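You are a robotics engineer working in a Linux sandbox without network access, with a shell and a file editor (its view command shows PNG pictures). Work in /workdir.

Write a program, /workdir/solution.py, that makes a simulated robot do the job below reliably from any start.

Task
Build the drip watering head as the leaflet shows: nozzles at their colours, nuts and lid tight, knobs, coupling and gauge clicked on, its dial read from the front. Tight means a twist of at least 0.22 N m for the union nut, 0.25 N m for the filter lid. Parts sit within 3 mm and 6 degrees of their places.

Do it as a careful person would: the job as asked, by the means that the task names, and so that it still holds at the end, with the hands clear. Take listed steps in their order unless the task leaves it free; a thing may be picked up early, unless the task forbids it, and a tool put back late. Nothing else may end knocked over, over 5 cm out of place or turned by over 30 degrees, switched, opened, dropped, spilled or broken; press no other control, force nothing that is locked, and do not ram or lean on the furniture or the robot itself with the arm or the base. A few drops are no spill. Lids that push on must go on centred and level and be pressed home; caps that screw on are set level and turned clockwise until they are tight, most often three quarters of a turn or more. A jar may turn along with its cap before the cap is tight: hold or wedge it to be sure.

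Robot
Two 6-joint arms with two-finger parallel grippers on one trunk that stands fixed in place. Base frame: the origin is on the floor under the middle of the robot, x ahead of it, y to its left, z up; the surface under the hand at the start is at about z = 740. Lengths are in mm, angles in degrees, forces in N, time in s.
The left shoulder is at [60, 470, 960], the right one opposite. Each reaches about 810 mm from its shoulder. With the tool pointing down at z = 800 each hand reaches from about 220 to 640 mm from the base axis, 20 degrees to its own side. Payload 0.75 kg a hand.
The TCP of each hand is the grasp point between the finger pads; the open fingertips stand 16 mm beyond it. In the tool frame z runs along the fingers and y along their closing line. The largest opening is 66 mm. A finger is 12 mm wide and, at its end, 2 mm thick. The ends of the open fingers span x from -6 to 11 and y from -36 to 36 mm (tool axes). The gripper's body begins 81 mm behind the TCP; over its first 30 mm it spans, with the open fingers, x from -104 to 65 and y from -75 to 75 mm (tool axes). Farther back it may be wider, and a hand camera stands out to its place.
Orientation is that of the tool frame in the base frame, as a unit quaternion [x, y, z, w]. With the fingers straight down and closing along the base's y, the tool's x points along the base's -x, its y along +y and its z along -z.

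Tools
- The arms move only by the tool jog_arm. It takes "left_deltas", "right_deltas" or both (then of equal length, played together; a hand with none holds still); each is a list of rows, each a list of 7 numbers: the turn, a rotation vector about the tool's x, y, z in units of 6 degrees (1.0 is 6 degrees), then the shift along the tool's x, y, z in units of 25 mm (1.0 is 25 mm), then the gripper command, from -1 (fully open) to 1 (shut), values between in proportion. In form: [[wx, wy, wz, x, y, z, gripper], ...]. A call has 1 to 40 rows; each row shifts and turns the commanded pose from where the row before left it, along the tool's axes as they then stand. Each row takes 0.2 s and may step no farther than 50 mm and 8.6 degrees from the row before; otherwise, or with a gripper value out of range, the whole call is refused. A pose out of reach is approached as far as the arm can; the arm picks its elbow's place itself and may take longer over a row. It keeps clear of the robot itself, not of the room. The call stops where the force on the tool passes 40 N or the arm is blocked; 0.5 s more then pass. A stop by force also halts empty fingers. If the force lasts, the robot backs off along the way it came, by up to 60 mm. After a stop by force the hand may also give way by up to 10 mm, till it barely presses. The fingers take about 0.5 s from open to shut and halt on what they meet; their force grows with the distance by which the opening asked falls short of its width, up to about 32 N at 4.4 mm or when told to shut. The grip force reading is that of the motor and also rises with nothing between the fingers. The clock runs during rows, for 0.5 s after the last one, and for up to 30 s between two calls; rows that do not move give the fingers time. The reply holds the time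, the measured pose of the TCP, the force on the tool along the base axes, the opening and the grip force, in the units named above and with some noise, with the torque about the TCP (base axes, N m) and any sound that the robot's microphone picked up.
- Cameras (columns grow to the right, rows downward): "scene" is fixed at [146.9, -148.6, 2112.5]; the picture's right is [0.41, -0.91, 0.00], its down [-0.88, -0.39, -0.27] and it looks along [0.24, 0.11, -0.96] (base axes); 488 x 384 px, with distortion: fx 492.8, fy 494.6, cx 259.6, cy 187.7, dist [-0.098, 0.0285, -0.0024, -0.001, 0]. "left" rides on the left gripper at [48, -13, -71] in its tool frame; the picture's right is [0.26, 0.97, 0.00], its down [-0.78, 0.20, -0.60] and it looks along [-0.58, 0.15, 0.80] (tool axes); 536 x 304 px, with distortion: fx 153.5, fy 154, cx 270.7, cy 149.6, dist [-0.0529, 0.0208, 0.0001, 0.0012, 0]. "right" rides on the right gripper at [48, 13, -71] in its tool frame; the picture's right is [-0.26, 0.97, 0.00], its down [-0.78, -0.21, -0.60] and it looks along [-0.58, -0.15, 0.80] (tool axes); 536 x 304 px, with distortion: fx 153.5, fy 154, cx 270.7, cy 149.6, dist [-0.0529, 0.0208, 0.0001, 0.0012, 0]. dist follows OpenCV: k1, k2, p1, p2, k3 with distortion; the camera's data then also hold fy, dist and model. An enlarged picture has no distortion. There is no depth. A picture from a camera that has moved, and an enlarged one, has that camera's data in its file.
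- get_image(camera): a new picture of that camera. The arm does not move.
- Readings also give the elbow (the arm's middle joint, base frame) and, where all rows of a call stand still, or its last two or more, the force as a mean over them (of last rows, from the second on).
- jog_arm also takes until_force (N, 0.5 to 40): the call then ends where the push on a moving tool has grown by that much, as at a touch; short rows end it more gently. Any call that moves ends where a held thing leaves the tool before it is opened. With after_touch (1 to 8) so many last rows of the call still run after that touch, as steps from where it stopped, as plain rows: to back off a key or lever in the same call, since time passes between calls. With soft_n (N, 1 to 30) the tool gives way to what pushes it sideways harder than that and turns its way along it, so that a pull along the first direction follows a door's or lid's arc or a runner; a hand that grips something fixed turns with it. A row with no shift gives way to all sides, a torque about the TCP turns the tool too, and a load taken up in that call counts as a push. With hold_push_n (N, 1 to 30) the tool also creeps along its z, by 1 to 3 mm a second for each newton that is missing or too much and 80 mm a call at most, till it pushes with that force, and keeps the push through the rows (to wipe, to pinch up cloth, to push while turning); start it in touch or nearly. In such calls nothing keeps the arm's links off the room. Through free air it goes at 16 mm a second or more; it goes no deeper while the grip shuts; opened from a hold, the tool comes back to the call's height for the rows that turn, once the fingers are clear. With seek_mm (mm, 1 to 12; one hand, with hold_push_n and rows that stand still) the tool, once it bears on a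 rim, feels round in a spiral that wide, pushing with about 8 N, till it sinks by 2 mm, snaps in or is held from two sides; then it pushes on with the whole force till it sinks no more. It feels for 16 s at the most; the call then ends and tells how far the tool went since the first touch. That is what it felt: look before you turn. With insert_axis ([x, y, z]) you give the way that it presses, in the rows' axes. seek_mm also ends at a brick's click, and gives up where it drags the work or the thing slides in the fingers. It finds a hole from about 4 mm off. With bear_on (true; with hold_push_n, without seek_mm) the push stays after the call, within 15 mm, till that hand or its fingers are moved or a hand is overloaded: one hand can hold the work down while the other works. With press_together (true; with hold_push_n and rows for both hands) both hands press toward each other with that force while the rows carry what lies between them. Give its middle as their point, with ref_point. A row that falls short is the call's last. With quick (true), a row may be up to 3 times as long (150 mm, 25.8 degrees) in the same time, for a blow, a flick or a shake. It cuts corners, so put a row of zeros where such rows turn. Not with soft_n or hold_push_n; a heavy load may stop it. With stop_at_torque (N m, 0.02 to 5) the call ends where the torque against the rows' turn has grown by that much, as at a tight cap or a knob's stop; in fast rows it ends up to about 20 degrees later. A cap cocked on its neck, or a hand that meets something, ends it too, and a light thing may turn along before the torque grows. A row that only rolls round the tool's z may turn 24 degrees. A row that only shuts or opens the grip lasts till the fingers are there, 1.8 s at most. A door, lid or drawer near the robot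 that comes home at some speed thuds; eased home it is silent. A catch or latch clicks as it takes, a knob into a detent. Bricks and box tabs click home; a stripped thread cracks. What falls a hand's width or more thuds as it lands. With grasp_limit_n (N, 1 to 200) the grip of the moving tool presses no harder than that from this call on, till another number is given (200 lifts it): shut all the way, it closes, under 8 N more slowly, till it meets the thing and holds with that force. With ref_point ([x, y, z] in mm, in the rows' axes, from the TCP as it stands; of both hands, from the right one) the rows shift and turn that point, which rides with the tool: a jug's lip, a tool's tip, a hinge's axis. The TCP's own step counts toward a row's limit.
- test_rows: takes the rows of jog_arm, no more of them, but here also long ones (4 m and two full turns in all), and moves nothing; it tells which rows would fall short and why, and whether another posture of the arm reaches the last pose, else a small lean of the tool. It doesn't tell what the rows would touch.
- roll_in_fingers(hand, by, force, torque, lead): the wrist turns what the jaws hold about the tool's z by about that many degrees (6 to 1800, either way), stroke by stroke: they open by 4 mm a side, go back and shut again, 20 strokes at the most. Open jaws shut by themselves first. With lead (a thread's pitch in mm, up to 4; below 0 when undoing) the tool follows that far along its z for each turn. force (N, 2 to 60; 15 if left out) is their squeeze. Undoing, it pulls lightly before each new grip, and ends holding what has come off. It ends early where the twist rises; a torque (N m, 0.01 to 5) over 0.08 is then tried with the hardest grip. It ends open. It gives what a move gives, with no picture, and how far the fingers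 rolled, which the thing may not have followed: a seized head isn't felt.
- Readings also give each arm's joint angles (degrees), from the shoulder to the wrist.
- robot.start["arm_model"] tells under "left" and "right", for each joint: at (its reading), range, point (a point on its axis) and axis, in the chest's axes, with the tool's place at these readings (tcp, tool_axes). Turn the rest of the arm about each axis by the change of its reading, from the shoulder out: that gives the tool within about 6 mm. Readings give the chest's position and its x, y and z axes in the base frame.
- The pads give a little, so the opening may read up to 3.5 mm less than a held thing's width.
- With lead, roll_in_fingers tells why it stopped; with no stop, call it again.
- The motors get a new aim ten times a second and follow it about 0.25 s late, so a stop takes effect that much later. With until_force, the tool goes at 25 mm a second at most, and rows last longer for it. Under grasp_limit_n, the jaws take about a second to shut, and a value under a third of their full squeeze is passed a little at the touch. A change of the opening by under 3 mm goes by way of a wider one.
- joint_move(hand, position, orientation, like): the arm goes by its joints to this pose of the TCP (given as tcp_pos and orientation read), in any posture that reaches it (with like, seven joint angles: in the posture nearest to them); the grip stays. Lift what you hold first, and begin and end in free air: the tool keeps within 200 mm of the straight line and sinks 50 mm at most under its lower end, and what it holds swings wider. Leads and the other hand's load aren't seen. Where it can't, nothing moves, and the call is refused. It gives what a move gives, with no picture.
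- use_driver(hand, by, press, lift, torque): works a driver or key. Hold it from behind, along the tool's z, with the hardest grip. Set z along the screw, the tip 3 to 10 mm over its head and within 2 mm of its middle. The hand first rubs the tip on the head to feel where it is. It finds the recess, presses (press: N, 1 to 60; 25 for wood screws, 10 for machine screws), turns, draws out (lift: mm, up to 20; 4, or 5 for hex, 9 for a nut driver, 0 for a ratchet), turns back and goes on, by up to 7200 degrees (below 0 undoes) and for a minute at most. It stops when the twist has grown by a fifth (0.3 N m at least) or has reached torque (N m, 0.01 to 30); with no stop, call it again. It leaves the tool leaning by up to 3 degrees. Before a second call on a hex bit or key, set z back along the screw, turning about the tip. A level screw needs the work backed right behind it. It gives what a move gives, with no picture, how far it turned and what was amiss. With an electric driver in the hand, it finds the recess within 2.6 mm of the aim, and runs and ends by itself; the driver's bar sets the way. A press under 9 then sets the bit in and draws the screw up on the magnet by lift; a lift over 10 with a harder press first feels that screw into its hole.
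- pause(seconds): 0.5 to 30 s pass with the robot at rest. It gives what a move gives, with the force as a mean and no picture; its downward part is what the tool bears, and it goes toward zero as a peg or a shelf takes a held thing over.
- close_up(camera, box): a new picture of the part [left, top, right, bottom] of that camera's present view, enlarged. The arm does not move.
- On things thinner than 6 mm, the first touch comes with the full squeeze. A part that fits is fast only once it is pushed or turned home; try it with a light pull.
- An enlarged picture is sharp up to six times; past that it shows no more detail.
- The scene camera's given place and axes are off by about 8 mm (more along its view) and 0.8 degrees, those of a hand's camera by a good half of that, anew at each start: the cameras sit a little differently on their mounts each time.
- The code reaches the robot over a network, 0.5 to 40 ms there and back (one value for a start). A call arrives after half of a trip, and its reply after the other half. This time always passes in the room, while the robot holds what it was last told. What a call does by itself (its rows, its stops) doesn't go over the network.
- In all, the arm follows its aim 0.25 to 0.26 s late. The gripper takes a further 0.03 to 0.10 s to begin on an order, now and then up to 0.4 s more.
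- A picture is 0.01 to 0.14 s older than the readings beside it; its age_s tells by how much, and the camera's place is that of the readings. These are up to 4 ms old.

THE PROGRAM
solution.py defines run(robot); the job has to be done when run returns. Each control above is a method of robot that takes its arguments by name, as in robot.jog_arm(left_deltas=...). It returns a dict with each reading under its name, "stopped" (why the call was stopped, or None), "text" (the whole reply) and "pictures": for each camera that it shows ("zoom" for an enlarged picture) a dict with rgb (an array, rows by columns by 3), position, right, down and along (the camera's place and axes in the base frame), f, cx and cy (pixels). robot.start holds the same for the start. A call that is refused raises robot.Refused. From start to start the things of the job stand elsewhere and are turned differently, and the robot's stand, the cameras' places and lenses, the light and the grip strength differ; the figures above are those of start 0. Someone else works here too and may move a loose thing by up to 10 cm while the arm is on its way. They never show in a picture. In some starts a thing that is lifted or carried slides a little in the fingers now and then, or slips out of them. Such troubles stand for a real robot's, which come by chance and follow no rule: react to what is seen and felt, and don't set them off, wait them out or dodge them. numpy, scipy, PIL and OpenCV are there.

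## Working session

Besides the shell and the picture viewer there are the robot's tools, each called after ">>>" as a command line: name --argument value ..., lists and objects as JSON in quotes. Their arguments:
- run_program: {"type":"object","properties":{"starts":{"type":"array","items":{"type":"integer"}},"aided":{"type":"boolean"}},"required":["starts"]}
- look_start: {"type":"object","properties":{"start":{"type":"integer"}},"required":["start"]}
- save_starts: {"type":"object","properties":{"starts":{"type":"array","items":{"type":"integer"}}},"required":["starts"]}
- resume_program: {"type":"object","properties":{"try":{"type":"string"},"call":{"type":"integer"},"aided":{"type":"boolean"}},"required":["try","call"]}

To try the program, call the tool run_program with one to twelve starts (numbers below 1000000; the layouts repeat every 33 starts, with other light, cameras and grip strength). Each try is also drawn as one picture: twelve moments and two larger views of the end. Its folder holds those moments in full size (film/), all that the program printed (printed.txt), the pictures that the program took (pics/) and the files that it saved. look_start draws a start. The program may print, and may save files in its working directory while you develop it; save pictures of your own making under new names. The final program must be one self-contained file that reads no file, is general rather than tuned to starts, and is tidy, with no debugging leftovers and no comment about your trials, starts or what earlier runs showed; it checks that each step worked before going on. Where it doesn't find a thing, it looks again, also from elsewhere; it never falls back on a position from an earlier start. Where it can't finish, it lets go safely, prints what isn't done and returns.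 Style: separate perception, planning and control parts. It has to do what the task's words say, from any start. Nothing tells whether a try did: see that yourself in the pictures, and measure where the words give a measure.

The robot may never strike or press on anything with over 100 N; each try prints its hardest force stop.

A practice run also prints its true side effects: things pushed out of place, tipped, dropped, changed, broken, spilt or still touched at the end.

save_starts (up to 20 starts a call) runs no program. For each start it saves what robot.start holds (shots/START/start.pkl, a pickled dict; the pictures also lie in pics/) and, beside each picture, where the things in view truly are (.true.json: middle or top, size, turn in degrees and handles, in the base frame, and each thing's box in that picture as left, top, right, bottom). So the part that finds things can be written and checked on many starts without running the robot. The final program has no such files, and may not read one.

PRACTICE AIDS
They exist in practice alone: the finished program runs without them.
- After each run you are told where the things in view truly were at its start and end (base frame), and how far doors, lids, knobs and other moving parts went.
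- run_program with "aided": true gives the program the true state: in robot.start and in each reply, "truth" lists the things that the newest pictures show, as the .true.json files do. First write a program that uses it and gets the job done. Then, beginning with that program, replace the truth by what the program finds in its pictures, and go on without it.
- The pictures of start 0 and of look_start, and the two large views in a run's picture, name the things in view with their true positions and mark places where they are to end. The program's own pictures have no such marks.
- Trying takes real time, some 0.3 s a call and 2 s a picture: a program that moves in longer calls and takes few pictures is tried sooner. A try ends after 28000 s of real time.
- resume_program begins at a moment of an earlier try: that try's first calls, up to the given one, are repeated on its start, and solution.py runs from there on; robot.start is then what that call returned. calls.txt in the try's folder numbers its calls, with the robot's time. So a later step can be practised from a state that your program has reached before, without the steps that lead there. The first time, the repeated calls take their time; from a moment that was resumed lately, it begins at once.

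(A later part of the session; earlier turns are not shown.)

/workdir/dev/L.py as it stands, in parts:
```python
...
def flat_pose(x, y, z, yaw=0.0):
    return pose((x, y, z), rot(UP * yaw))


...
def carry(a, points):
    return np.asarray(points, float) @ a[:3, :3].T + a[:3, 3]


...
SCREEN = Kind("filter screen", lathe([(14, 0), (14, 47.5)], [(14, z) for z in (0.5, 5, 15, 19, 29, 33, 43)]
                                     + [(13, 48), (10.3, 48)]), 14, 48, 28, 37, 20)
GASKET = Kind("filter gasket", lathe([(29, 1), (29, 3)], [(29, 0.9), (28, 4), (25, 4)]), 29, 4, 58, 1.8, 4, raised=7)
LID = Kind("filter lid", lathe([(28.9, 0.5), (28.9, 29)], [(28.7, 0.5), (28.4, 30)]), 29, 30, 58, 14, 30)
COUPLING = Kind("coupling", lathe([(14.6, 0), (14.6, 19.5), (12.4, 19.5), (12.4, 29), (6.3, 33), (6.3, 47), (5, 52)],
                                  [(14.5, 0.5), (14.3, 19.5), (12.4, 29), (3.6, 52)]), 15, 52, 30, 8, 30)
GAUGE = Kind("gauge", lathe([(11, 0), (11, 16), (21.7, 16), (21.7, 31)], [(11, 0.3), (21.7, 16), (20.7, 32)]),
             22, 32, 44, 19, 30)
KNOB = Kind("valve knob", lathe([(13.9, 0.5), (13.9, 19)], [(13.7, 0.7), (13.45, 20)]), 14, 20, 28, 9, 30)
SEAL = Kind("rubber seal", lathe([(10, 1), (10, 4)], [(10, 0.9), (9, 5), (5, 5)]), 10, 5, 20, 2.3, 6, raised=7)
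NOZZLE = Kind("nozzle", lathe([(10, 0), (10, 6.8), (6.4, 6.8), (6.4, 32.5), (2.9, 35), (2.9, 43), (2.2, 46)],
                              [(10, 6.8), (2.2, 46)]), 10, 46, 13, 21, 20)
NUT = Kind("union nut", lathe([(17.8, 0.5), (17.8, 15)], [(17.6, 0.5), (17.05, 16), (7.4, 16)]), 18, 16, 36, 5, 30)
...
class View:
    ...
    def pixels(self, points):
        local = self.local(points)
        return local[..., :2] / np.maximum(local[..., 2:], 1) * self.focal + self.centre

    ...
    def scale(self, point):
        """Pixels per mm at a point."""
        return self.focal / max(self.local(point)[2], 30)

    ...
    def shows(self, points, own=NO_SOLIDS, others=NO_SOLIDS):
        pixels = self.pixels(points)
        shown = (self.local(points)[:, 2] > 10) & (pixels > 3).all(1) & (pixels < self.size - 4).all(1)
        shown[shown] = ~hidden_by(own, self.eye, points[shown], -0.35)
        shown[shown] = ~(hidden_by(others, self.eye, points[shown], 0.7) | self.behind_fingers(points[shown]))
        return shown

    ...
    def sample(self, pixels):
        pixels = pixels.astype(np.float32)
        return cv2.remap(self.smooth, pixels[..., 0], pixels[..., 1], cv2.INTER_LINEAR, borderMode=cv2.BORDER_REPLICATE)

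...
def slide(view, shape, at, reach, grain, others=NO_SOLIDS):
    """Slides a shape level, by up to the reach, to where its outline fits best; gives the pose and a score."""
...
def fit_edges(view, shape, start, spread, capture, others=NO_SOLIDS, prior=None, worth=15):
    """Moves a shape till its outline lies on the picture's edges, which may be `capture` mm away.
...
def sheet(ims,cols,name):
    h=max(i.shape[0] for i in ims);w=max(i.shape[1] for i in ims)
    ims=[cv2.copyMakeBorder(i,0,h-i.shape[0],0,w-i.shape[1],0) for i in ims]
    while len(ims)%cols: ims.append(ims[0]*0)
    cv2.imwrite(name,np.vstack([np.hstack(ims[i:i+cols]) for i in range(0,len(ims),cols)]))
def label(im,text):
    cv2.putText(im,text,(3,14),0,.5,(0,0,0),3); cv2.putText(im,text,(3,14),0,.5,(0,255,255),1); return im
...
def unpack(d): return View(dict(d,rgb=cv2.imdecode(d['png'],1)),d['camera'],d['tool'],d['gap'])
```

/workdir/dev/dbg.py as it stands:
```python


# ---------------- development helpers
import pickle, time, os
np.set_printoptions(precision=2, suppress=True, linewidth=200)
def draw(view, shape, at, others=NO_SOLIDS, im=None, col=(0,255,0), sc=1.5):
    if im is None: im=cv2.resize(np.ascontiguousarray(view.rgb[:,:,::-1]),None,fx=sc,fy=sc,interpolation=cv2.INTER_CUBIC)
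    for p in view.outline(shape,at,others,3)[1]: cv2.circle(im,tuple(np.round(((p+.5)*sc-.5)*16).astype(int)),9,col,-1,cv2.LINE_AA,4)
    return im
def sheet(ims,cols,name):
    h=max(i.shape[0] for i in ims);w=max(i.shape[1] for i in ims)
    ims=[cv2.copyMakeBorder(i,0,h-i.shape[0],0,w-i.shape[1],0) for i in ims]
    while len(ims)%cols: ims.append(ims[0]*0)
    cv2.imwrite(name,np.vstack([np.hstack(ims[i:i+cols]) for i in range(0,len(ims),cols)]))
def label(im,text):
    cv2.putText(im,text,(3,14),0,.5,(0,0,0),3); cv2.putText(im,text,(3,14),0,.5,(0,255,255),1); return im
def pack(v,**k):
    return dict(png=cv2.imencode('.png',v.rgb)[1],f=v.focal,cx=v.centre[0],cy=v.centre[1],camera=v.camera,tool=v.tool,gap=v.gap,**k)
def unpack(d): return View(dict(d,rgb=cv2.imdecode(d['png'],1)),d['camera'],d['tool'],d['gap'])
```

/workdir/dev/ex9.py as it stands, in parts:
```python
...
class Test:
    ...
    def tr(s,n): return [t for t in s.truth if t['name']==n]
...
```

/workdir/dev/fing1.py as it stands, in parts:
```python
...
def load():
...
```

>>> run_program --starts '[0,1,6,8,16,17,19,23,28,36]' --aided true

```text
start 0: the program ran to its end; ended at 87 s after 62 calls; force stops 0; side effects: none; picture: runs/028_start0/film.png
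truly, at the start (base frame, mm): manifold plate middle [572.0, 48.0, 779.0], turned -92.0 degrees; rubber seal middle [440.0, 400.0, 757.0], turned -90.0 degrees; red nozzle middle [505.0, 330.0, 771.0], turned -90.0 degrees; rubber seal middle [440.0, 330.0, 757.0], turned -90.0 degrees; blue nozzle middle [505.0, 260.0, 771.0], turned -90.0 degrees; rubber seal middle [440.0, 260.0, 757.0], turned -90.0 degrees; yellow nozzle middle [505.0, 400.0, 771.0], turned -90.0 degrees; filter screen middle [617.0, -327.0, 772.0], turned -9.0 degrees; filter gasket middle [442.0, -257.0, 757.0], turned -91.0 degrees; union nut middle [575.0, 405.0, 756.0], turned -90.0 degrees; valve knob middle [643.0, 400.0, 758.0], turned -90.0 degrees; union nut middle [575.0, 330.0, 756.0], turned -90.0 degrees; valve knob middle [643.0, 330.0, 758.0], turned -90.0 degrees; union nut middle [575.0, 255.0, 756.0], turned -90.0 degrees; valve knob middle [655.0, 245.0, 758.0], turned 162.0 degrees; filter lid middle [534.0, -168.0, 763.0], turned -91.0 degrees
truly, at the end (base frame, mm): manifold plate middle [572.0, 48.0, 779.0], turned -92.0 degrees; rubber seal middle [440.0, 400.0, 757.0], turned -90.0 degrees; red nozzle middle [505.0, 330.0, 771.0], turned -90.0 degrees; rubber seal middle [440.0, 330.0, 757.0], turned -90.0 degrees; blue nozzle middle [505.0, 260.0, 771.0], turned -90.0 degrees; rubber seal middle [440.0, 260.0, 757.0], turned -90.0 degrees; yellow nozzle middle [505.0, 400.0, 771.0], turned -90.0 degrees; filter screen middle [617.0, -327.0, 772.0], turned -9.0 degrees; filter gasket middle [442.0, -257.0, 757.0], turned -91.0 degrees; union nut middle [575.0, 405.0, 756.0], turned -90.0 degrees; valve knob middle [643.0, 400.0, 758.0], turned -90.0 degrees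; union nut middle [575.0, 330.0, 756.0], turned -90.0 degrees; valve knob middle [643.0, 330.0, 758.0], turned -90.0 degrees; union nut middle [575.0, 255.0, 756.0], turned -90.0 degrees; valve knob middle [655.0, 245.0, 758.0], turned 162.0 degrees; filter lid middle [534.0, -168.0, 763.0], turned -91.0 degrees

start 1: the program ran to its end; ended at 85 s after 60 calls; force stops 0; side effects: none; picture: runs/028_start1/film.png
truly, at the start (base frame, mm): manifold plate middle [435.0, 94.0, 779.0], turned 166.0 degrees; rubber seal middle [490.0, 450.0, 757.0], turned -90.0 degrees; red nozzle middle [555.0, 380.0, 771.0], turned -90.0 degrees; rubber seal middle [490.0, 380.0, 757.0], turned -90.0 degrees; blue nozzle middle [555.0, 310.0, 771.0], turned -90.0 degrees; rubber seal middle [490.0, 310.0, 757.0], turned -90.0 degrees; yellow nozzle middle [555.0, 450.0, 771.0], turned -90.0 degrees; filter screen middle [650.0, -81.0, 772.0], turned 143.0 degrees; filter gasket middle [495.0, -221.0, 757.0], turned -86.0 degrees; union nut middle [625.0, 455.0, 756.0], turned -90.0 degrees; valve knob middle [693.0, 450.0, 758.0], turned -90.0 degrees; union nut middle [643.0, 396.0, 756.0], turned -172.0 degrees; valve knob middle [693.0, 380.0, 758.0], turned -90.0 degrees; union nut middle [625.0, 305.0, 756.0], turned -90.0 degrees; valve knob middle [693.0, 310.0, 758.0], turned -90.0 degrees; filter lid middle [578.0, -125.0, 763.0], turned -86.0 degrees
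truly, at the end (base frame, mm): manifold plate middle [435.0, 94.0, 779.0], turned 166.0 degrees; rubber seal middle [490.0, 450.0, 757.0], turned -90.0 degrees; red nozzle middle [555.0, 380.0, 771.0], turned -90.0 degrees; rubber seal middle [490.0, 380.0, 757.0], turned -90.0 degrees; blue nozzle middle [555.0, 310.0, 771.0], turned -90.0 degrees; rubber seal middle [490.0, 310.0, 757.0], turned -90.0 degrees; yellow nozzle middle [555.0, 450.0, 771.0], turned -90.0 degrees; filter screen middle [650.0, -81.0, 772.0], turned 143.0 degrees; filter gasket middle [495.0, -221.0, 757.0], turned -86.0 degrees; union nut middle [625.0, 455.0, 756.0], turned -90.0 degrees; valve knob middle [693.0, 450.0, 758.0], turned -90.0 degrees; union nut middle [643.0, 396.0, 756.0], turned -172.0 degrees; valve knob middle [693.0, 380.0, 758.0], turned -90.0 degrees; union nut middle [625.0, 305.0, 756.0], turned -90.0 degrees; valve knob middle [693.0, 310.0, 758.0], turned -90.0 degrees; filter lid middle [578.0, -125.0, 763.0], turned -86.0 degrees

start 6: the program ran to its end; ended at 86 s after 62 calls; force stops 0; side effects: none; picture: runs/028_start6/film.png
truly, at the start (base frame, mm): manifold plate middle [536.0, 41.0, 779.0], turned -86.0 degrees; rubber seal middle [440.0, 400.0, 757.0], turned -90.0 degrees; red nozzle middle [494.0, 310.0, 771.0], turned -174.0 degrees; rubber seal middle [440.0, 330.0, 757.0], turned -90.0 degrees; blue nozzle middle [505.0, 260.0, 771.0], turned -90.0 degrees; rubber seal middle [440.0, 260.0, 757.0], turned -90.0 degrees; yellow nozzle middle [505.0, 400.0, 771.0], turned -90.0 degrees; filter screen middle [334.0, 84.0, 764.0], turned 106.0 degrees; filter gasket middle [421.0, -296.0, 757.0], turned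 -91.0 degrees; union nut middle [575.0, 405.0, 756.0], turned -90.0 degrees; valve knob middle [634.0, 385.0, 758.0], turned 17.0 degrees; union nut middle [575.0, 330.0, 756.0], turned -90.0 degrees; valve knob middle [643.0, 330.0, 758.0], turned -90.0 degrees; union nut middle [575.0, 255.0, 756.0], turned -90.0 degrees; valve knob middle [643.0, 260.0, 758.0], turned -90.0 degrees; filter lid middle [503.0, -227.0, 763.0], turned 0.0 degrees
truly, at the end (base frame, mm): manifold plate middle [536.0, 41.0, 779.0], turned -86.0 degrees; rubber seal middle [440.0, 400.0, 757.0], turned -90.0 degrees; red nozzle middle [494.0, 310.0, 771.0], turned -174.0 degrees; rubber seal middle [440.0, 330.0, 757.0], turned -90.0 degrees; blue nozzle middle [505.0, 260.0, 771.0], turned -90.0 degrees; rubber seal middle [440.0, 260.0, 757.0], turned -90.0 degrees; yellow nozzle middle [505.0, 400.0, 771.0], turned -90.0 degrees; filter screen middle [334.0, 84.0, 764.0], turned 106.0 degrees; filter gasket middle [421.0, -296.0, 757.0], turned -91.0 degrees; union nut middle [575.0, 405.0, 756.0], turned -90.0 degrees; valve knob middle [634.0, 385.0, 758.0], turned 17.0 degrees; union nut middle [575.0, 330.0, 756.0], turned -90.0 degrees; valve knob middle [643.0, 330.0, 758.0], turned -90.0 degrees; union nut middle [575.0, 255.0, 756.0], turned -90.0 degrees; valve knob middle [643.0, 260.0, 758.0], turned -90.0 degrees; filter lid middle [503.0, -227.0, 763.0], turned 0.0 degrees

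start 8: the program ran to its end; ended at 86 s after 62 calls; force stops 0; side effects: none; picture: runs/028_start8/film.png
truly, at the start (base frame, mm): manifold plate middle [548.0, -61.0, 779.0], turned -86.0 degrees; rubber seal middle [440.0, 300.0, 757.0], turned -90.0 degrees; red nozzle middle [505.0, 230.0, 771.0], turned -90.0 degrees; rubber seal middle [440.0, 230.0, 757.0], turned -90.0 degrees; blue nozzle middle [505.0, 160.0, 771.0], turned -90.0 degrees; rubber seal middle [440.0, 160.0, 757.0], turned -90.0 degrees; yellow nozzle middle [505.0, 300.0, 771.0], turned -90.0 degrees; filter screen middle [688.0, -377.0, 754.0], turned 90.0 degrees; filter gasket middle [443.0, -369.0, 757.0], turned -87.0 degrees; union nut middle [575.0, 305.0, 756.0], turned -90.0 degrees; valve knob middle [643.0, 300.0, 758.0], turned -90.0 degrees; union nut middle [575.0, 230.0, 756.0], turned -90.0 degrees; valve knob middle [643.0, 230.0, 758.0], turned -90.0 degrees; union nut middle [556.0, 143.0, 756.0], turned -61.0 degrees; valve knob middle [643.0, 160.0, 758.0], turned -90.0 degrees; filter lid middle [529.0, -275.0, 763.0], turned -87.0 degrees
truly, at the end (base frame, mm): manifold plate middle [548.0, -61.0, 779.0], turned -86.0 degrees; rubber seal middle [440.0, 300.0, 757.0], turned -90.0 degrees; red nozzle middle [505.0, 230.0, 771.0], turned -90.0 degrees; blue nozzle middle [505.0, 160.0, 771.0], turned -90.0 degrees; yellow nozzle middle [505.0, 300.0, 771.0], turned -90.0 degrees; filter screen middle [688.0, -377.0, 754.0], turned 90.0 degrees; filter gasket middle [443.0, -369.0, 757.0], turned -87.0 degrees; union nut middle [575.0, 305.0, 756.0], turned -90.0 degrees; valve knob middle [643.0, 300.0, 758.0], turned -90.0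 degrees; union nut middle [575.0, 230.0, 756.0], turned -90.0 degrees; valve knob middle [643.0, 230.0, 758.0], turned -90.0 degrees; union nut middle [556.0, 143.0, 756.0], turned -61.0 degrees; valve knob middle [643.0, 160.0, 758.0], turned -90.0 degrees; filter lid middle [529.0, -275.0, 763.0], turned -87.0 degrees; hose coupling middle [533.0, -370.0, 774.0], turned -87.0 degrees; pressure gauge middle [616.0, -311.0, 764.0], turned -87.0 degrees

start 16: the program ran to its end; ended at 87 s after 62 calls; force stops 0; side effects: none; picture: runs/028_start16/film.png
truly, at the start (base frame, mm): manifold plate middle [518.0, 40.0, 779.0], turned 13.0 degrees; rubber seal middle [440.0, 400.0, 757.0], turned -90.0 degrees; red nozzle middle [505.0, 330.0, 771.0], turned -90.0 degrees; rubber seal middle [440.0, 330.0, 757.0], turned -90.0 degrees; blue nozzle middle [505.0, 260.0, 771.0], turned -90.0 degrees; rubber seal middle [440.0, 260.0, 757.0], turned -90.0 degrees; yellow nozzle middle [505.0, 400.0, 771.0], turned -90.0 degrees; filter screen middle [349.0, -183.0, 754.0], turned 86.0 degrees; filter gasket middle [443.0, -260.0, 757.0], turned -90.0 degrees; union nut middle [565.0, 386.0, 756.0], turned 160.0 degrees; valve knob middle [643.0, 400.0, 758.0], turned -90.0 degrees; union nut middle [575.0, 330.0, 756.0], turned -90.0 degrees; valve knob middle [643.0, 330.0, 758.0], turned -90.0 degrees; union nut middle [579.0, 264.0, 756.0], turned 36.0 degrees; valve knob middle [640.0, 249.0, 758.0], turned 125.0 degrees; filter lid middle [534.0, -171.0, 763.0], turned -90.0 degrees
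truly, at the end (base frame, mm): manifold plate middle [518.0, 40.0, 779.0], turned 13.0 degrees; rubber seal middle [440.0, 400.0, 757.0], turned -90.0 degrees; red nozzle middle [505.0, 330.0, 771.0], turned -90.0 degrees; rubber seal middle [440.0, 330.0, 757.0], turned -90.0 degrees; blue nozzle middle [505.0, 260.0, 771.0], turned -90.0 degrees; rubber seal middle [440.0, 260.0, 757.0], turned -90.0 degrees; yellow nozzle middle [505.0, 400.0, 771.0], turned -90.0 degrees; filter screen middle [349.0, -183.0, 754.0], turned 86.0 degrees; filter gasket middle [443.0, -260.0, 757.0], turned -90.0 degrees; union nut middle [565.0, 386.0, 756.0], turned 160.0 degrees; valve knob middle [643.0, 400.0, 758.0], turned -90.0 degrees; union nut middle [575.0, 330.0, 756.0], turned -90.0 degrees; valve knob middle [643.0, 330.0, 758.0], turned -90.0 degrees; union nut middle [579.0, 264.0, 756.0], turned 36.0 degrees; valve knob middle [640.0, 249.0, 758.0], turned 125.0 degrees; filter lid middle [534.0, -171.0, 763.0], turned -90.0 degrees

start 17: the program ran to its end; ended at 83 s after 60 calls; force stops 0; side effects: none; picture: runs/028_start17/film.png
truly, at the start (base frame, mm): manifold plate middle [527.0, 96.0, 779.0], turned 94.0 degrees; rubber seal middle [485.0, 453.0, 757.0], turned -90.0 degrees; red nozzle middle [550.0, 384.0, 771.0], turned -90.0 degrees; rubber seal middle [485.0, 383.0, 757.0], turned -90.0 degrees; blue nozzle middle [551.0, 314.0, 771.0], turned -90.0 degrees; rubber seal middle [486.0, 313.0, 757.0], turned -90.0 degrees; yellow nozzle middle [550.0, 454.0, 771.0], turned -90.0 degrees; filter screen middle [648.0, -263.0, 772.0], turned -50.0 degrees; filter gasket middle [499.0, -222.0, 757.0], turned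 -88.0 degrees; union nut middle [619.0, 459.0, 756.0], turned -90.0 degrees; valve knob middle [688.0, 455.0, 758.0], turned -90.0 degrees; union nut middle [630.0, 370.0, 756.0], turned 44.0 degrees; valve knob middle [688.0, 385.0, 758.0], turned -90.0 degrees; union nut middle [621.0, 309.0, 756.0], turned -90.0 degrees; valve knob middle [689.0, 315.0, 758.0], turned -90.0 degrees; filter lid middle [594.0, -123.0, 763.0], turned 158.0 degrees
truly, at the end (base frame, mm): manifold plate middle [527.0, 96.0, 779.0], turned 94.0 degrees; rubber seal middle [485.0, 453.0, 757.0], turned -90.0 degrees; red nozzle middle [550.0, 384.0, 771.0], turned -90.0 degrees; rubber seal middle [485.0, 383.0, 757.0], turned -90.0 degrees; blue nozzle middle [551.0, 314.0, 771.0], turned -90.0 degrees; rubber seal middle [486.0, 313.0, 757.0], turned -90.0 degrees; yellow nozzle middle [550.0, 454.0, 771.0], turned -90.0 degrees; filter screen middle [648.0, -263.0, 772.0], turned -50.0 degrees; filter gasket middle [499.0, -222.0, 757.0], turned -88.0 degrees; union nut middle [619.0, 459.0, 756.0], turned -90.0 degrees; valve knob middle [688.0, 455.0, 758.0], turned -90.0 degrees; union nut middle [630.0, 370.0, 756.0], turned 44.0 degrees; valve knob middle [688.0, 385.0, 758.0], turned -90.0 degrees; union nut middle [621.0, 309.0, 756.0], turned -90.0 degrees; valve knob middle [689.0, 315.0, 758.0], turned -90.0 degrees; filter lid middle [594.0, -123.0, 763.0], turned 158.0 degrees

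start 19: the program ran to its end; ended at 89 s after 62 calls; force stops 0; side effects: none; picture: runs/028_start19/film.png
truly, at the start (base frame, mm): manifold plate middle [406.0, -71.0, 779.0], turned -1.0 degrees; rubber seal middle [440.0, 300.0, 757.0], turned -90.0 degrees; red nozzle middle [505.0, 230.0, 771.0], turned -90.0 degrees; rubber seal middle [440.0, 230.0, 757.0], turned -90.0 degrees; blue nozzle middle [505.0, 160.0, 771.0], turned -90.0 degrees; rubber seal middle [440.0, 160.0, 757.0], turned -90.0 degrees; yellow nozzle middle [505.0, 300.0, 771.0], turned -90.0 degrees; filter screen middle [505.0, -212.0, 772.0], turned -86.0 degrees; filter gasket middle [455.0, -360.0, 757.0], turned -90.0 degrees; union nut middle [579.0, 287.0, 756.0], turned -61.0 degrees; valve knob middle [643.0, 300.0, 758.0], turned -90.0 degrees; union nut middle [557.0, 211.0, 756.0], turned -161.0 degrees; valve knob middle [657.0, 227.0, 758.0], turned -58.0 degrees; union nut middle [575.0, 155.0, 756.0], turned -90.0 degrees; valve knob middle [643.0, 160.0, 758.0], turned -90.0 degrees; filter lid middle [545.0, -270.0, 763.0], turned -90.0 degrees
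truly, at the end (base frame, mm): manifold plate middle [406.0, -71.0, 779.0], turned -1.0 degrees; rubber seal middle [440.0, 300.0, 757.0], turned -90.0 degrees; red nozzle middle [505.0, 230.0, 771.0], turned -90.0 degrees; blue nozzle middle [505.0, 160.0, 771.0], turned -90.0 degrees; yellow nozzle middle [505.0, 300.0, 771.0], turned -90.0 degrees; filter screen middle [505.0, -212.0, 772.0], turned -86.0 degrees; filter gasket middle [455.0, -360.0, 757.0], turned -90.0 degrees; union nut middle [579.0, 287.0, 756.0], turned -61.0 degrees; valve knob middle [643.0, 300.0, 758.0], turned -90.0 degrees; union nut middle [557.0, 211.0, 756.0], turned -161.0 degrees; valve knob middle [657.0, 227.0, 758.0], turned -58.0 degrees; union nut middle [575.0, 155.0, 756.0], turned -90.0 degrees; valve knob middle [643.0, 160.0, 758.0], turned -90.0 degrees; filter lid middle [545.0, -270.0, 763.0], turned -90.0 degrees; hose coupling middle [542.0, -381.0, 774.0], turned 135.0 degrees; pressure gauge middle [630.0, -310.0, 764.0], turned -90.0 degrees

start 23: the program ran to its end; ended at 88 s after 62 calls; force stops 0; side effects: none; picture: runs/028_start23/film.png
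truly, at the start (base frame, mm): manifold plate middle [525.0, 38.0, 779.0], turned -86.0 degrees; rubber seal middle [430.0, 392.0, 757.0], turned -88.0 degrees; red nozzle middle [498.0, 324.0, 771.0], turned -88.0 degrees; rubber seal middle [433.0, 322.0, 757.0], turned -88.0 degrees; blue nozzle middle [500.0, 254.0, 771.0], turned -88.0 degrees; rubber seal middle [435.0, 252.0, 757.0], turned -88.0 degrees; yellow nozzle middle [495.0, 394.0, 771.0], turned -88.0 degrees; filter screen middle [350.0, 122.0, 764.0], turned -8.0 degrees; filter gasket middle [455.0, -260.0, 757.0], turned -90.0 degrees; union nut middle [565.0, 402.0, 756.0], turned -88.0 degrees; valve knob middle [633.0, 399.0, 758.0], turned -88.0 degrees; union nut middle [583.0, 328.0, 756.0], turned 67.0 degrees; valve knob middle [635.0, 329.0, 758.0], turned -88.0 degrees; union nut middle [570.0, 252.0, 756.0], turned -88.0 degrees; valve knob middle [638.0, 259.0, 758.0], turned -88.0 degrees; filter lid middle [545.0, -170.0, 763.0], turned -90.0 degrees
truly, at the end (base frame, mm): manifold plate middle [525.0, 38.0, 779.0], turned -86.0 degrees; rubber seal middle [430.0, 392.0, 757.0], turned -88.0 degrees; red nozzle middle [498.0, 324.0, 771.0], turned -88.0 degrees; rubber seal middle [433.0, 322.0, 757.0], turned -88.0 degrees; blue nozzle middle [500.0, 254.0, 771.0], turned -88.0 degrees; rubber seal middle [435.0, 252.0, 757.0], turned -88.0 degrees; yellow nozzle middle [495.0, 394.0, 771.0], turned -88.0 degrees; filter screen middle [350.0, 122.0, 764.0], turned -8.0 degrees; filter gasket middle [455.0, -260.0, 757.0], turned -90.0 degrees; union nut middle [565.0, 402.0, 756.0], turned -88.0 degrees; valve knob middle [633.0, 399.0, 758.0], turned -88.0 degrees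; union nut middle [583.0, 328.0, 756.0], turned 67.0 degrees; valve knob middle [635.0, 329.0, 758.0], turned -88.0 degrees; union nut middle [570.0, 252.0, 756.0], turned -88.0 degrees; valve knob middle [638.0, 259.0, 758.0], turned -88.0 degrees; filter lid middle [545.0, -170.0, 763.0], turned -90.0 degrees

start 28: the program ran to its end; ended at 90 s after 62 calls; force stops 0; side effects: none; picture: runs/028_start28/film.png
truly, at the start (base frame, mm): manifold plate middle [536.0, 96.0, 779.0], turned -97.0 degrees; rubber seal middle [440.0, 450.0, 757.0], turned -90.0 degrees; red nozzle middle [520.0, 361.0, 771.0], turned 113.0 degrees; rubber seal middle [440.0, 380.0, 757.0], turned -90.0 degrees; blue nozzle middle [505.0, 310.0, 771.0], turned -90.0 degrees; rubber seal middle [440.0, 310.0, 757.0], turned -90.0 degrees; yellow nozzle middle [505.0, 450.0, 771.0], turned -90.0 degrees; filter screen middle [379.0, -7.0, 764.0], turned -122.0 degrees; filter gasket middle [455.0, -210.0, 757.0], turned -90.0 degrees; union nut middle [570.0, 438.0, 756.0], turned 60.0 degrees; valve knob middle [631.0, 441.0, 758.0], turned -173.0 degrees; union nut middle [571.0, 367.0, 756.0], turned 147.0 degrees; valve knob middle [643.0, 380.0, 758.0], turned -90.0 degrees; union nut middle [575.0, 305.0, 756.0], turned -90.0 degrees; valve knob middle [643.0, 310.0, 758.0], turned -90.0 degrees; filter lid middle [545.0, -120.0, 763.0], turned -90.0 degrees
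truly, at the end (base frame, mm): manifold plate middle [536.0, 96.0, 779.0], turned -97.0 degrees; rubber seal middle [440.0, 450.0, 757.0], turned -90.0 degrees; red nozzle middle [520.0, 361.0, 771.0], turned 113.0 degrees; rubber seal middle [440.0, 380.0, 757.0], turned -90.0 degrees; blue nozzle middle [505.0, 310.0, 771.0], turned -90.0 degrees; rubber seal middle [440.0, 310.0, 757.0], turned -90.0 degrees; yellow nozzle middle [505.0, 450.0, 771.0], turned -90.0 degrees; filter screen middle [379.0, -7.0, 764.0], turned -122.0 degrees; filter gasket middle [455.0, -210.0, 757.0], turned -90.0 degrees; union nut middle [570.0, 438.0, 756.0], turned 60.0 degrees; valve knob middle [631.0, 441.0, 758.0], turned -173.0 degrees; union nut middle [571.0, 367.0, 756.0], turned 147.0 degrees; valve knob middle [643.0, 380.0, 758.0], turned -90.0 degrees; union nut middle [575.0, 305.0, 756.0], turned -90.0 degrees; valve knob middle [643.0, 310.0, 758.0], turned -90.0 degrees; filter lid middle [545.0, -120.0, 763.0], turned -90.0 degrees

start 36: the program ran to its end; ended at 87 s after 62 calls; force stops 0; side effects: none; picture: runs/028_start36/film.png
truly, at the start (base frame, mm): manifold plate middle [507.0, 44.0, 779.0], turned -96.0 degrees; rubber seal middle [440.0, 400.0, 757.0], turned -90.0 degrees; red nozzle middle [505.0, 330.0, 771.0], turned -90.0 degrees; rubber seal middle [440.0, 330.0, 757.0], turned -90.0 degrees; blue nozzle middle [505.0, 260.0, 771.0], turned -90.0 degrees; rubber seal middle [440.0, 260.0, 757.0], turned -90.0 degrees; yellow nozzle middle [505.0, 400.0, 771.0], turned -90.0 degrees; filter screen middle [408.0, -143.0, 772.0], turned -26.0 degrees; filter gasket middle [455.0, -260.0, 757.0], turned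 -90.0 degrees; union nut middle [575.0, 405.0, 756.0], turned -90.0 degrees; valve knob middle [643.0, 400.0, 758.0], turned -90.0 degrees; union nut middle [575.0, 330.0, 756.0], turned -90.0 degrees; valve knob middle [643.0, 330.0, 758.0], turned -90.0 degrees; union nut middle [575.0, 255.0, 756.0], turned -90.0 degrees; valve knob middle [661.0, 251.0, 758.0], turned 171.0 degrees; filter lid middle [545.0, -170.0, 763.0], turned -90.0 degrees
truly, at the end (base frame, mm): manifold plate middle [507.0, 44.0, 779.0], turned -96.0 degrees; rubber seal middle [440.0, 400.0, 757.0], turned -90.0 degrees; red nozzle middle [505.0, 330.0, 771.0], turned -90.0 degrees; rubber seal middle [440.0, 330.0, 757.0], turned -90.0 degrees; blue nozzle middle [505.0, 260.0, 771.0], turned -90.0 degrees; rubber seal middle [440.0, 260.0, 757.0], turned -90.0 degrees; yellow nozzle middle [505.0, 400.0, 771.0], turned -90.0 degrees; filter screen middle [408.0, -143.0, 772.0], turned -26.0 degrees; filter gasket middle [455.0, -260.0, 757.0], turned -90.0 degrees; union nut middle [575.0, 405.0, 756.0], turned -90.0 degrees; valve knob middle [643.0, 400.0, 758.0], turned -90.0 degrees; union nut middle [575.0, 330.0, 756.0], turned -90.0 degrees; valve knob middle [643.0, 330.0, 758.0], turned -90.0 degrees; union nut middle [575.0, 255.0, 756.0], turned -90.0 degrees; valve knob middle [661.0, 251.0, 758.0], turned 171.0 degrees; filter lid middle [545.0, -170.0, 763.0], turned -90.0 degrees
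```

```bash
cd /workdir; export OMP_NUM_THREADS=1 OPENBLAS_NUM_THREADS=1; cat dev/lib.py dev/dbg.py > dev/L.py; cat > dev/d1.py <<'EOF'
import sys,glob; sys.path.insert(0,'dev')
from L import *
ims=[]
for s in sys.argv[3:]:
    d=pickle.load(open('runs/028_start%s/data.pkl'%s,'rb'))
    ims+=[label(unpack(v).rgb[:,:,::-1].copy(),'%s %s %s'%(s,v['hand'],v['target'])) for v in d['views'] if v['tag'] in sys.argv[2]]
sheet(ims,int(sys.argv[1]),'dev/t.png')
EOF
python3 dev/d1.py 4 first,survey 8; python3 -c "
import cv2; i=cv2.imread('dev/t.png'); cv2.imwrite('dev/t.png',cv2.resize(i,None,fx=.75,fy=.75,interpolation=cv2.INTER_AREA))"; cat runs/028_start*/log.txt | tr '\n' ' '
```

```text
left 0.89 left 0.86 left 0.89 left 0.91 right 0.86 right 0.82 right 0.83 right 0.85 left 0.85 left 0.86 left 0.84 left 0.88 right 0.84 right 0.81 right 0.85 right 0.81 no gauge left 0.88 left 0.87 left 0.82 left 0.88 right 0.86 right 0.87 right 0.85 right 0.81 left 0.81 left 0.83 left 0.83 left 0.84 right 0.82 right 0.82 right 0.87 right 0.79 no gauge left 0.87 left 0.87 left 0.84 left 0.88 right 0.87 right 0.87 right 0.83 right 0.89 left 0.89 left 0.86 left 0.88 left 0.89 right 0.87 right 0.89 right 0.87 right 0.88 left 0.86 left 0.83 left 0.86 left 0.87 right 0.86 right 0.89 right 0.87 right 0.86 left 0.89 left 0.87 left 0.89 left 0.87 right 0.86 right 0.88 right 0.83 right 0.84 left 0.88 left 0.89 left 0.91 left 0.92 right 0.87 right 0.84 right 0.86 right 0.88 left 0.88 left 0.83 left 0.86 left 0.86 right 0.85 right 0.86 right 0.84 right 0.86 
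```

View /workdir/dev/t.png

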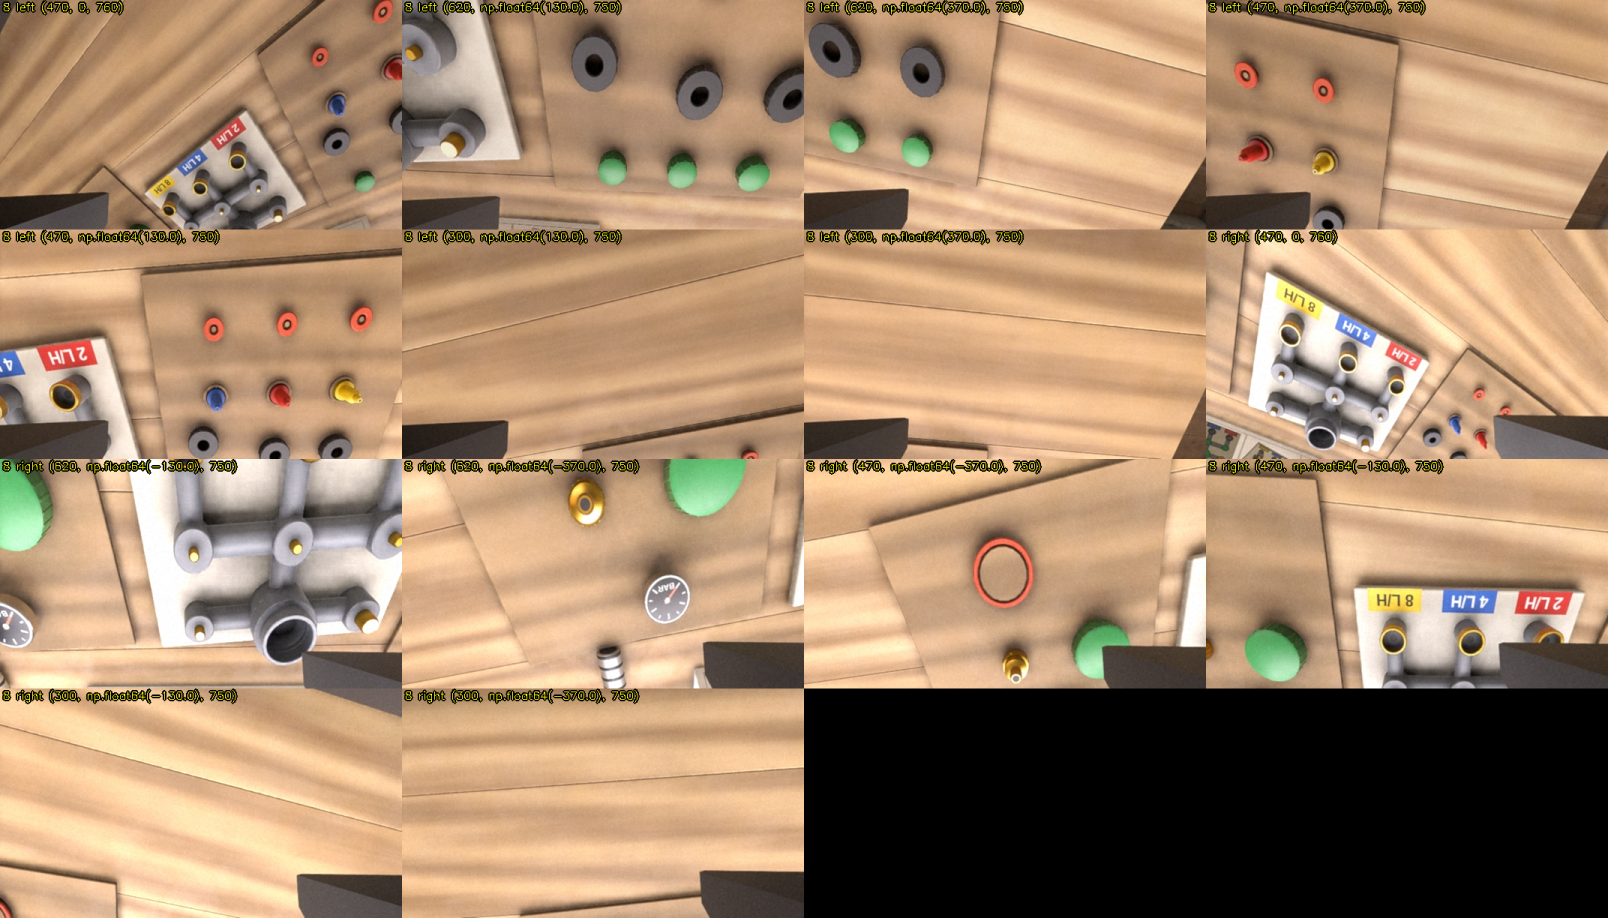

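```bash
cd /workdir; export OMP_NUM_THREADS=1 OPENBLAS_NUM_THREADS=1; cat > dev/d2.py <<'EOF'
import sys,glob; sys.path.insert(0,'dev')
from L import *
ims=[];sv=[]
for s in (0,1,6,8,16,17,19,23,28,36):
    d=pickle.load(open('runs/028_start%s/data.pkl'%s,'rb'))
    g=[t for t in d['truth'] if 'gauge' in t['name']]
    print(s,g[0]['centre'] if g else None,g[0]['yaw'] if g else None,sorted({t['name'][:9] for t in d['truth']}).__len__())
    if not g: continue
    row=[]
    for v in d['views']:
        if v['tag']!='gauge': continue
        w=unpack(v); X=flat_pose(*g[0]['centre'][:2],748,g[0]['yaw']); X=slide(w,GAUGE.shape,X,15,.7)[0]; f=fit_edges(w,GAUGE.shape,X,[8,8,3,.3,.3,.01],2)
        a=np.linspace(-26,26,150); P=np.stack([*np.meshgrid(a,-a),np.full((150,150),32.)],-1)
        row.append(label(w.sample(w.pixels(carry(f.pose,P))).astype(np.uint8)[:,:,::-1].copy(),'%d %.2f'%(s,f.score)))
    while len(row)<3: row.append(row[0]*0)
    ims.append(np.vstack(row))
    vs=[v for v in d['views'] if v['tag']=='survey']; sv+=[cv2.resize(unpack(vs[i]).rgb[:,:,::-1],(300,170),interpolation=cv2.INTER_AREA) for i in(3,7)]
sheet(sv,5,'dev/t2.png'); b=cv2.imread('dev/t2.png'); a=np.hstack(ims); a=cv2.copyMakeBorder(a,0,0,0,max(0,b.shape[1]-a.shape[1]),0)
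cv2.imwrite('dev/t.png',np.vstack([a[:,:b.shape[1]],b]))
EOF
python3 dev/d2.py
```

```text
0 None None 10
1 None None 10
6 None None 10
8 [616.0, -311.0, 764.0] -87.0 13
16 None None 10
17 None None 10
19 [630.0, -310.0, 764.0] -90.0 12
23 None None 10
28 None None 10
36 None None 10
```

View /workdir/dev/t.png

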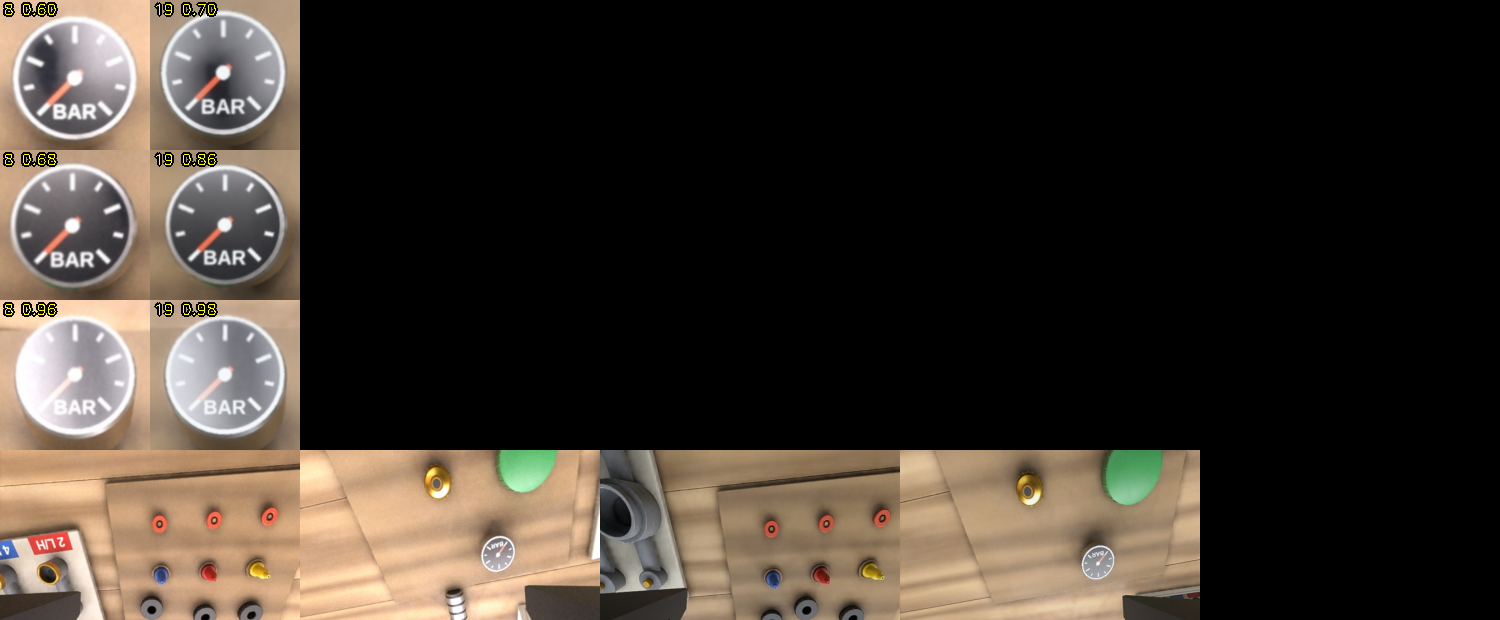

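```bash
cd /workdir; export OMP_NUM_THREADS=1 OPENBLAS_NUM_THREADS=1; cat > dev/d3.py <<'EOF'
import sys,glob; sys.path.insert(0,'dev')
from L import *
K={'rubber seal':SEAL,'red nozzle':NOZZLE,'blue nozzle':NOZZLE,'yellow nozzle':NOZZLE,'union nut':NUT,'valve knob':KNOB,'filter gasket':GASKET,'filter lid':LID,'filter screen':SCREEN,'hose coupling':COUPLING,'pressure gauge':GAUGE}
S={k:[] for k in list(K)+['wood']}; cols={}; plot=np.full((700,900,3),255,np.uint8)
def chroma(c): l=np.log(c+10); return np.stack([l[...,0]-l[...,1],l[...,2]-l[...,1]],-1)
for s in (0,1,6,8,16,17,19,23,28,36):
    d=pickle.load(open('runs/028_start%s/data.pkl'%s,'rb')); tr={(t['name'],*t['centre']):t for t in d['truth'] if t['name'] in K}
    for v in d['views']:
        if v['tag']!='survey': continue
        w=unpack(v); bg=np.median(chroma(w.smooth).reshape(-1,2),0); S['wood'].append([*bg,np.median(w.smooth),0,0,0])
        for t in tr.values():
            k=K[t['name']]; X=flat_pose(*t['centre'][:2],t['foot_top_z'][0])
            if t['tilt']>5 or not w.shows(np.array([np.array(t['centre'])+(a,b,0) for a in(-30,30) for b in(-30,30)])).all(): continue
            f=fit_edges(w,k.shape,slide(w,k.shape,X,8,.7)[0],[8,8,2,.3,.3,.01],2); a=np.linspace(0,6.28,24)
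            r,z={SEAL:(7.5,5),GASKET:(26.5,4),NOZZLE:(3,36),NUT:(12,16),KNOB:(8,20),LID:(15,30),SCREEN:(12,48),COUPLING:(9,31),GAUGE:(10,32)}[k]
            px=w.sample(w.pixels(carry(f.pose,np.c_[r*np.cos(a),r*np.sin(a),z+0*a]))[None])[0]; c=np.median(chroma(px),0)
            S[t['name']].append([*c,np.median(px),f.score,*(f.pose-X)[:2,3]])
            for p,q in zip(chroma(px),px): cv2.circle(plot,(int(350+p[0]*330),int(250-p[1]*280)),1,tuple(map(int,q[::-1])),-1)
        for p,q in zip(chroma(w.smooth[::30,::30]).reshape(-1,2),w.smooth[::30,::30].reshape(-1,3)): cv2.circle(plot,(int(350+p[0]*330),int(250-p[1]*280)),0,(200,0,200),-1)
for k,a in S.items():
    a=np.array(a); print('%-15s %3d'%(k,len(a)),'min',a.min(0),'med',np.median(a,0)[:4],'max',a.max(0))
cv2.imwrite('dev/t.png',plot)
EOF
python3 dev/d3.py
```

```text
rubber seal      37 min [  0.22  -0.28  73.23   0.26 -10.22  -9.5 ] med [  0.72  -0.22 100.94   0.7 ] max [  0.79  -0.18 154.8    0.89   8.73  10.68]
red nozzle       10 min [  0.22  -0.27  28.26   0.28 -10.11  -5.44] med [ 0.95 -0.18 82.58  0.78] max [  1.12  -0.11 149.48   0.88   5.13  11.38]
blue nozzle      13 min [-0.33 -0.2  62.75  0.33 -8.69 -5.46] med [-0.24  0.48 85.37  0.85] max [  0.21   0.54 145.96   0.9    9.3   11.44]
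yellow nozzle     9 min [  0.08  -1.13 112.17   0.71  -9.16  -3.97] med [  0.17  -1.   139.53   0.85] max [  0.19  -0.74 175.62   0.9    7.12  11.4 ]
union nut        30 min [ -0.03  -0.11  43.77   0.26 -12.09  -9.74] med [ 0.01  0.04 91.63  0.88] max [  0.18   0.08 120.95   0.97   7.14  11.2 ]
valve knob       33 min [ -0.49  -0.47  59.37   0.29 -12.54 -10.78] med [ -0.4   -0.28 146.6    0.95] max [  0.2   -0.2  192.76   1.    11.54  10.8 ]
filter gasket    15 min [ 0.59 -0.25 87.89  0.76 -5.14 -2.58] med [  0.7   -0.2  107.17   0.85] max [  0.76  -0.14 129.23   0.94   8.87   5.08]
filter lid        8 min [ -0.51  -0.36 141.55   0.86  -5.06  -1.19] med [ -0.45  -0.31 160.78   0.93] max [ -0.38  -0.26 182.7    0.97   7.42   8.54]
filter screen     7 min [ -0.01  -0.02 179.43   0.63 -11.98  -3.68] med [  0.    -0.   241.35   0.82] max [  0.02   0.04 249.18   0.93   5.77   2.19]Traceback (most recent call last):
  File "/workdir/dev/d3.py", line 21, in <module>
    a=np.array(a); print('%-15s %3d'%(k,len(a)),'min',a.min(0),'med',np.median(a,0)[:4],'max',a.max(0))
                                                      ~~~~~^^^
    return umr_minimum(a, axis, None, out, keepdims, initial, where)
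ValueError: zero-size array to reduction operation minimum which has no identity
```

```bash
cd /workdir; export OMP_NUM_THREADS=1 OPENBLAS_NUM_THREADS=1; cat > dev/d4.py <<'EOF'
import sys,glob; sys.path.insert(0,'dev')
from L import *
ims=[]
for r,tags in(('018_start11',('rubber seal far','nozzle far','union nut far','near')),('021_start91',('coupling far','gauge far','near')),('018_start25',('filter screen far','near'))):
    try: V=pickle.load(open('runs/%s/views.pkl'%r,'rb'))
    except Exception as e: print(e); continue
    for v in V:
        if v['tag'].startswith(tags): ims.append(label(unpack(v).rgb[:,60:476,::-1].copy(),v['tag']))
V=pickle.load(open('runs/016_start16/views.pkl','rb')); print([(i,v.get('tag')) for i,v in enumerate(V)])
ims=ims[:10]+[unpack(v).rgb[:,60:476,::-1].copy() for v in V if 'screen' in str(v.get('tag'))][:2]
sheet(ims,4,'dev/t.png')
EOF
python3 dev/d4.py
```

```text
[(0, None), (1, None), (2, None), (3, None), (4, None), (5, None), (6, None), (7, None), (8, None), (9, None), (10, None), (11, None), (12, None), (13, None), (14, None), (15, None), (16, None), (17, None), (18, None)]
```

View /workdir/dev/t.png

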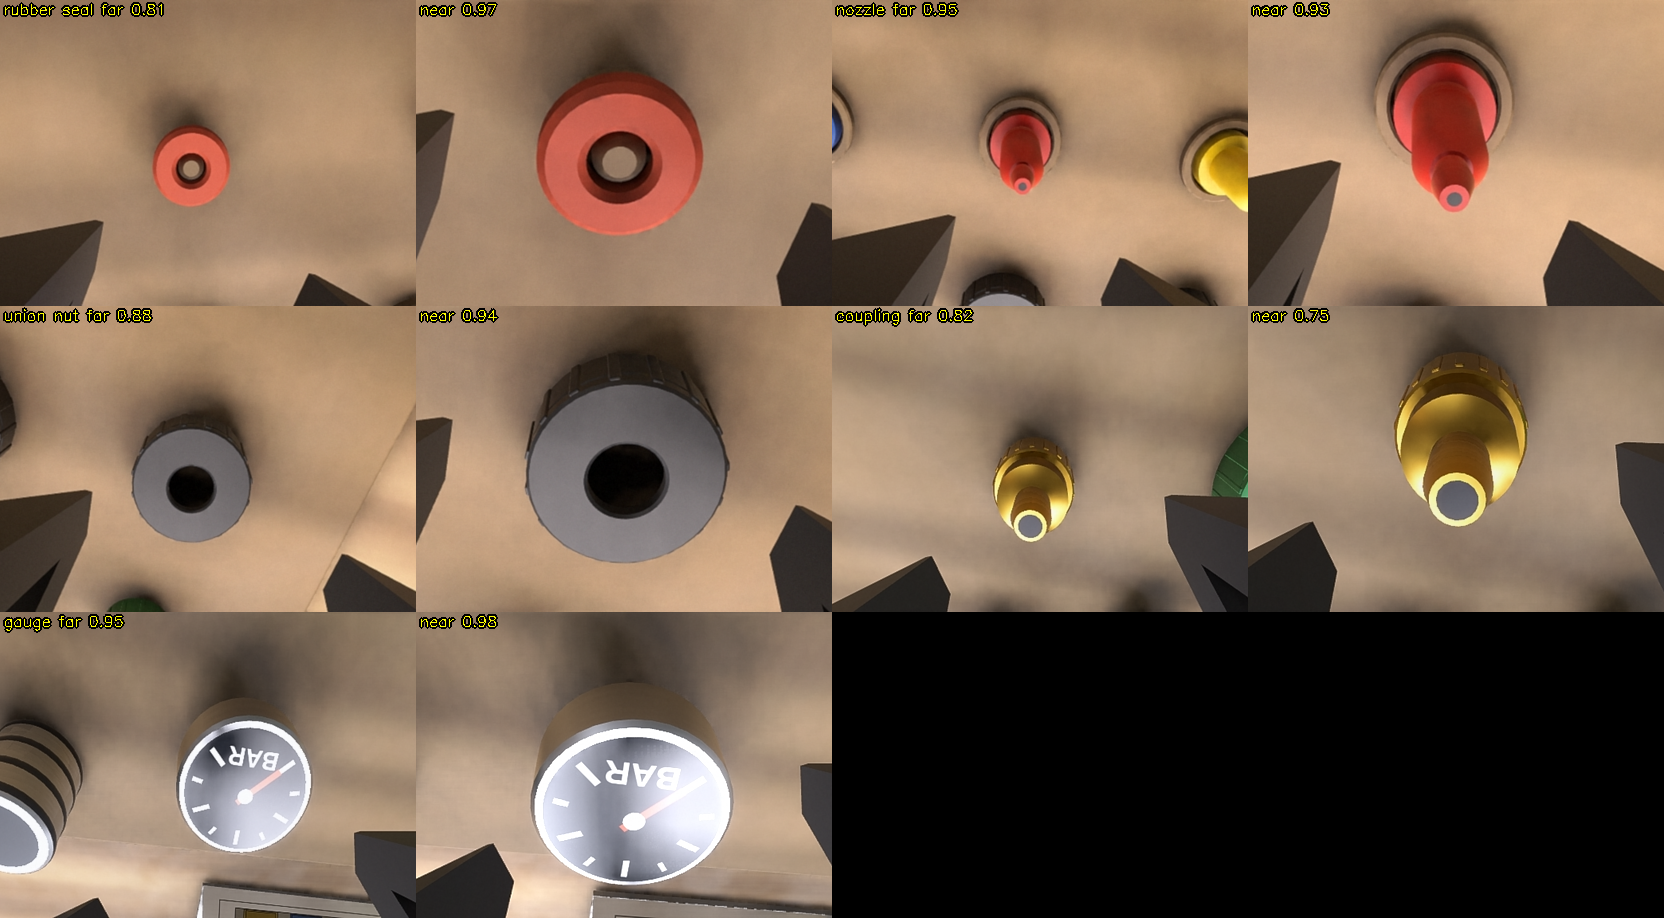

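```bash
cd /workdir; export OMP_NUM_THREADS=1 OPENBLAS_NUM_THREADS=1; cat > dev/d4.py <<'EOF'
import sys,glob; sys.path.insert(0,'dev')
from L import *
V=pickle.load(open('runs/016_start16/views.pkl','rb')); ims=[]
def crop(w,p,r=45):
    c=w.pixels(np.array(p,float)); s=w.scale(np.array(p,float))*r
    if not w.shows(np.array([p],float))[0]: return
    M=np.array([[130/s,0,130-c[0]*130/s],[0,130/s,130-c[1]*130/s]]); ims.append(cv2.warpAffine(w.rgb[:,:,::-1],M,(260,260),flags=cv2.INTER_CUBIC))
for v in V: crop(unpack(v),(349,-183,754))
for s,p in((16,(349,-183,754)),(8,(688,-377,754)),(6,(334,84,764)),(28,(379,-7,764))):
    for v in pickle.load(open('runs/028_start%d/data.pkl'%s,'rb'))['views']:
        if v['tag']=='survey': crop(unpack(v),p)
sheet(ims[:12],6,'dev/t.png')
EOF
python3 dev/d4.py
```

```text
(no output)
```

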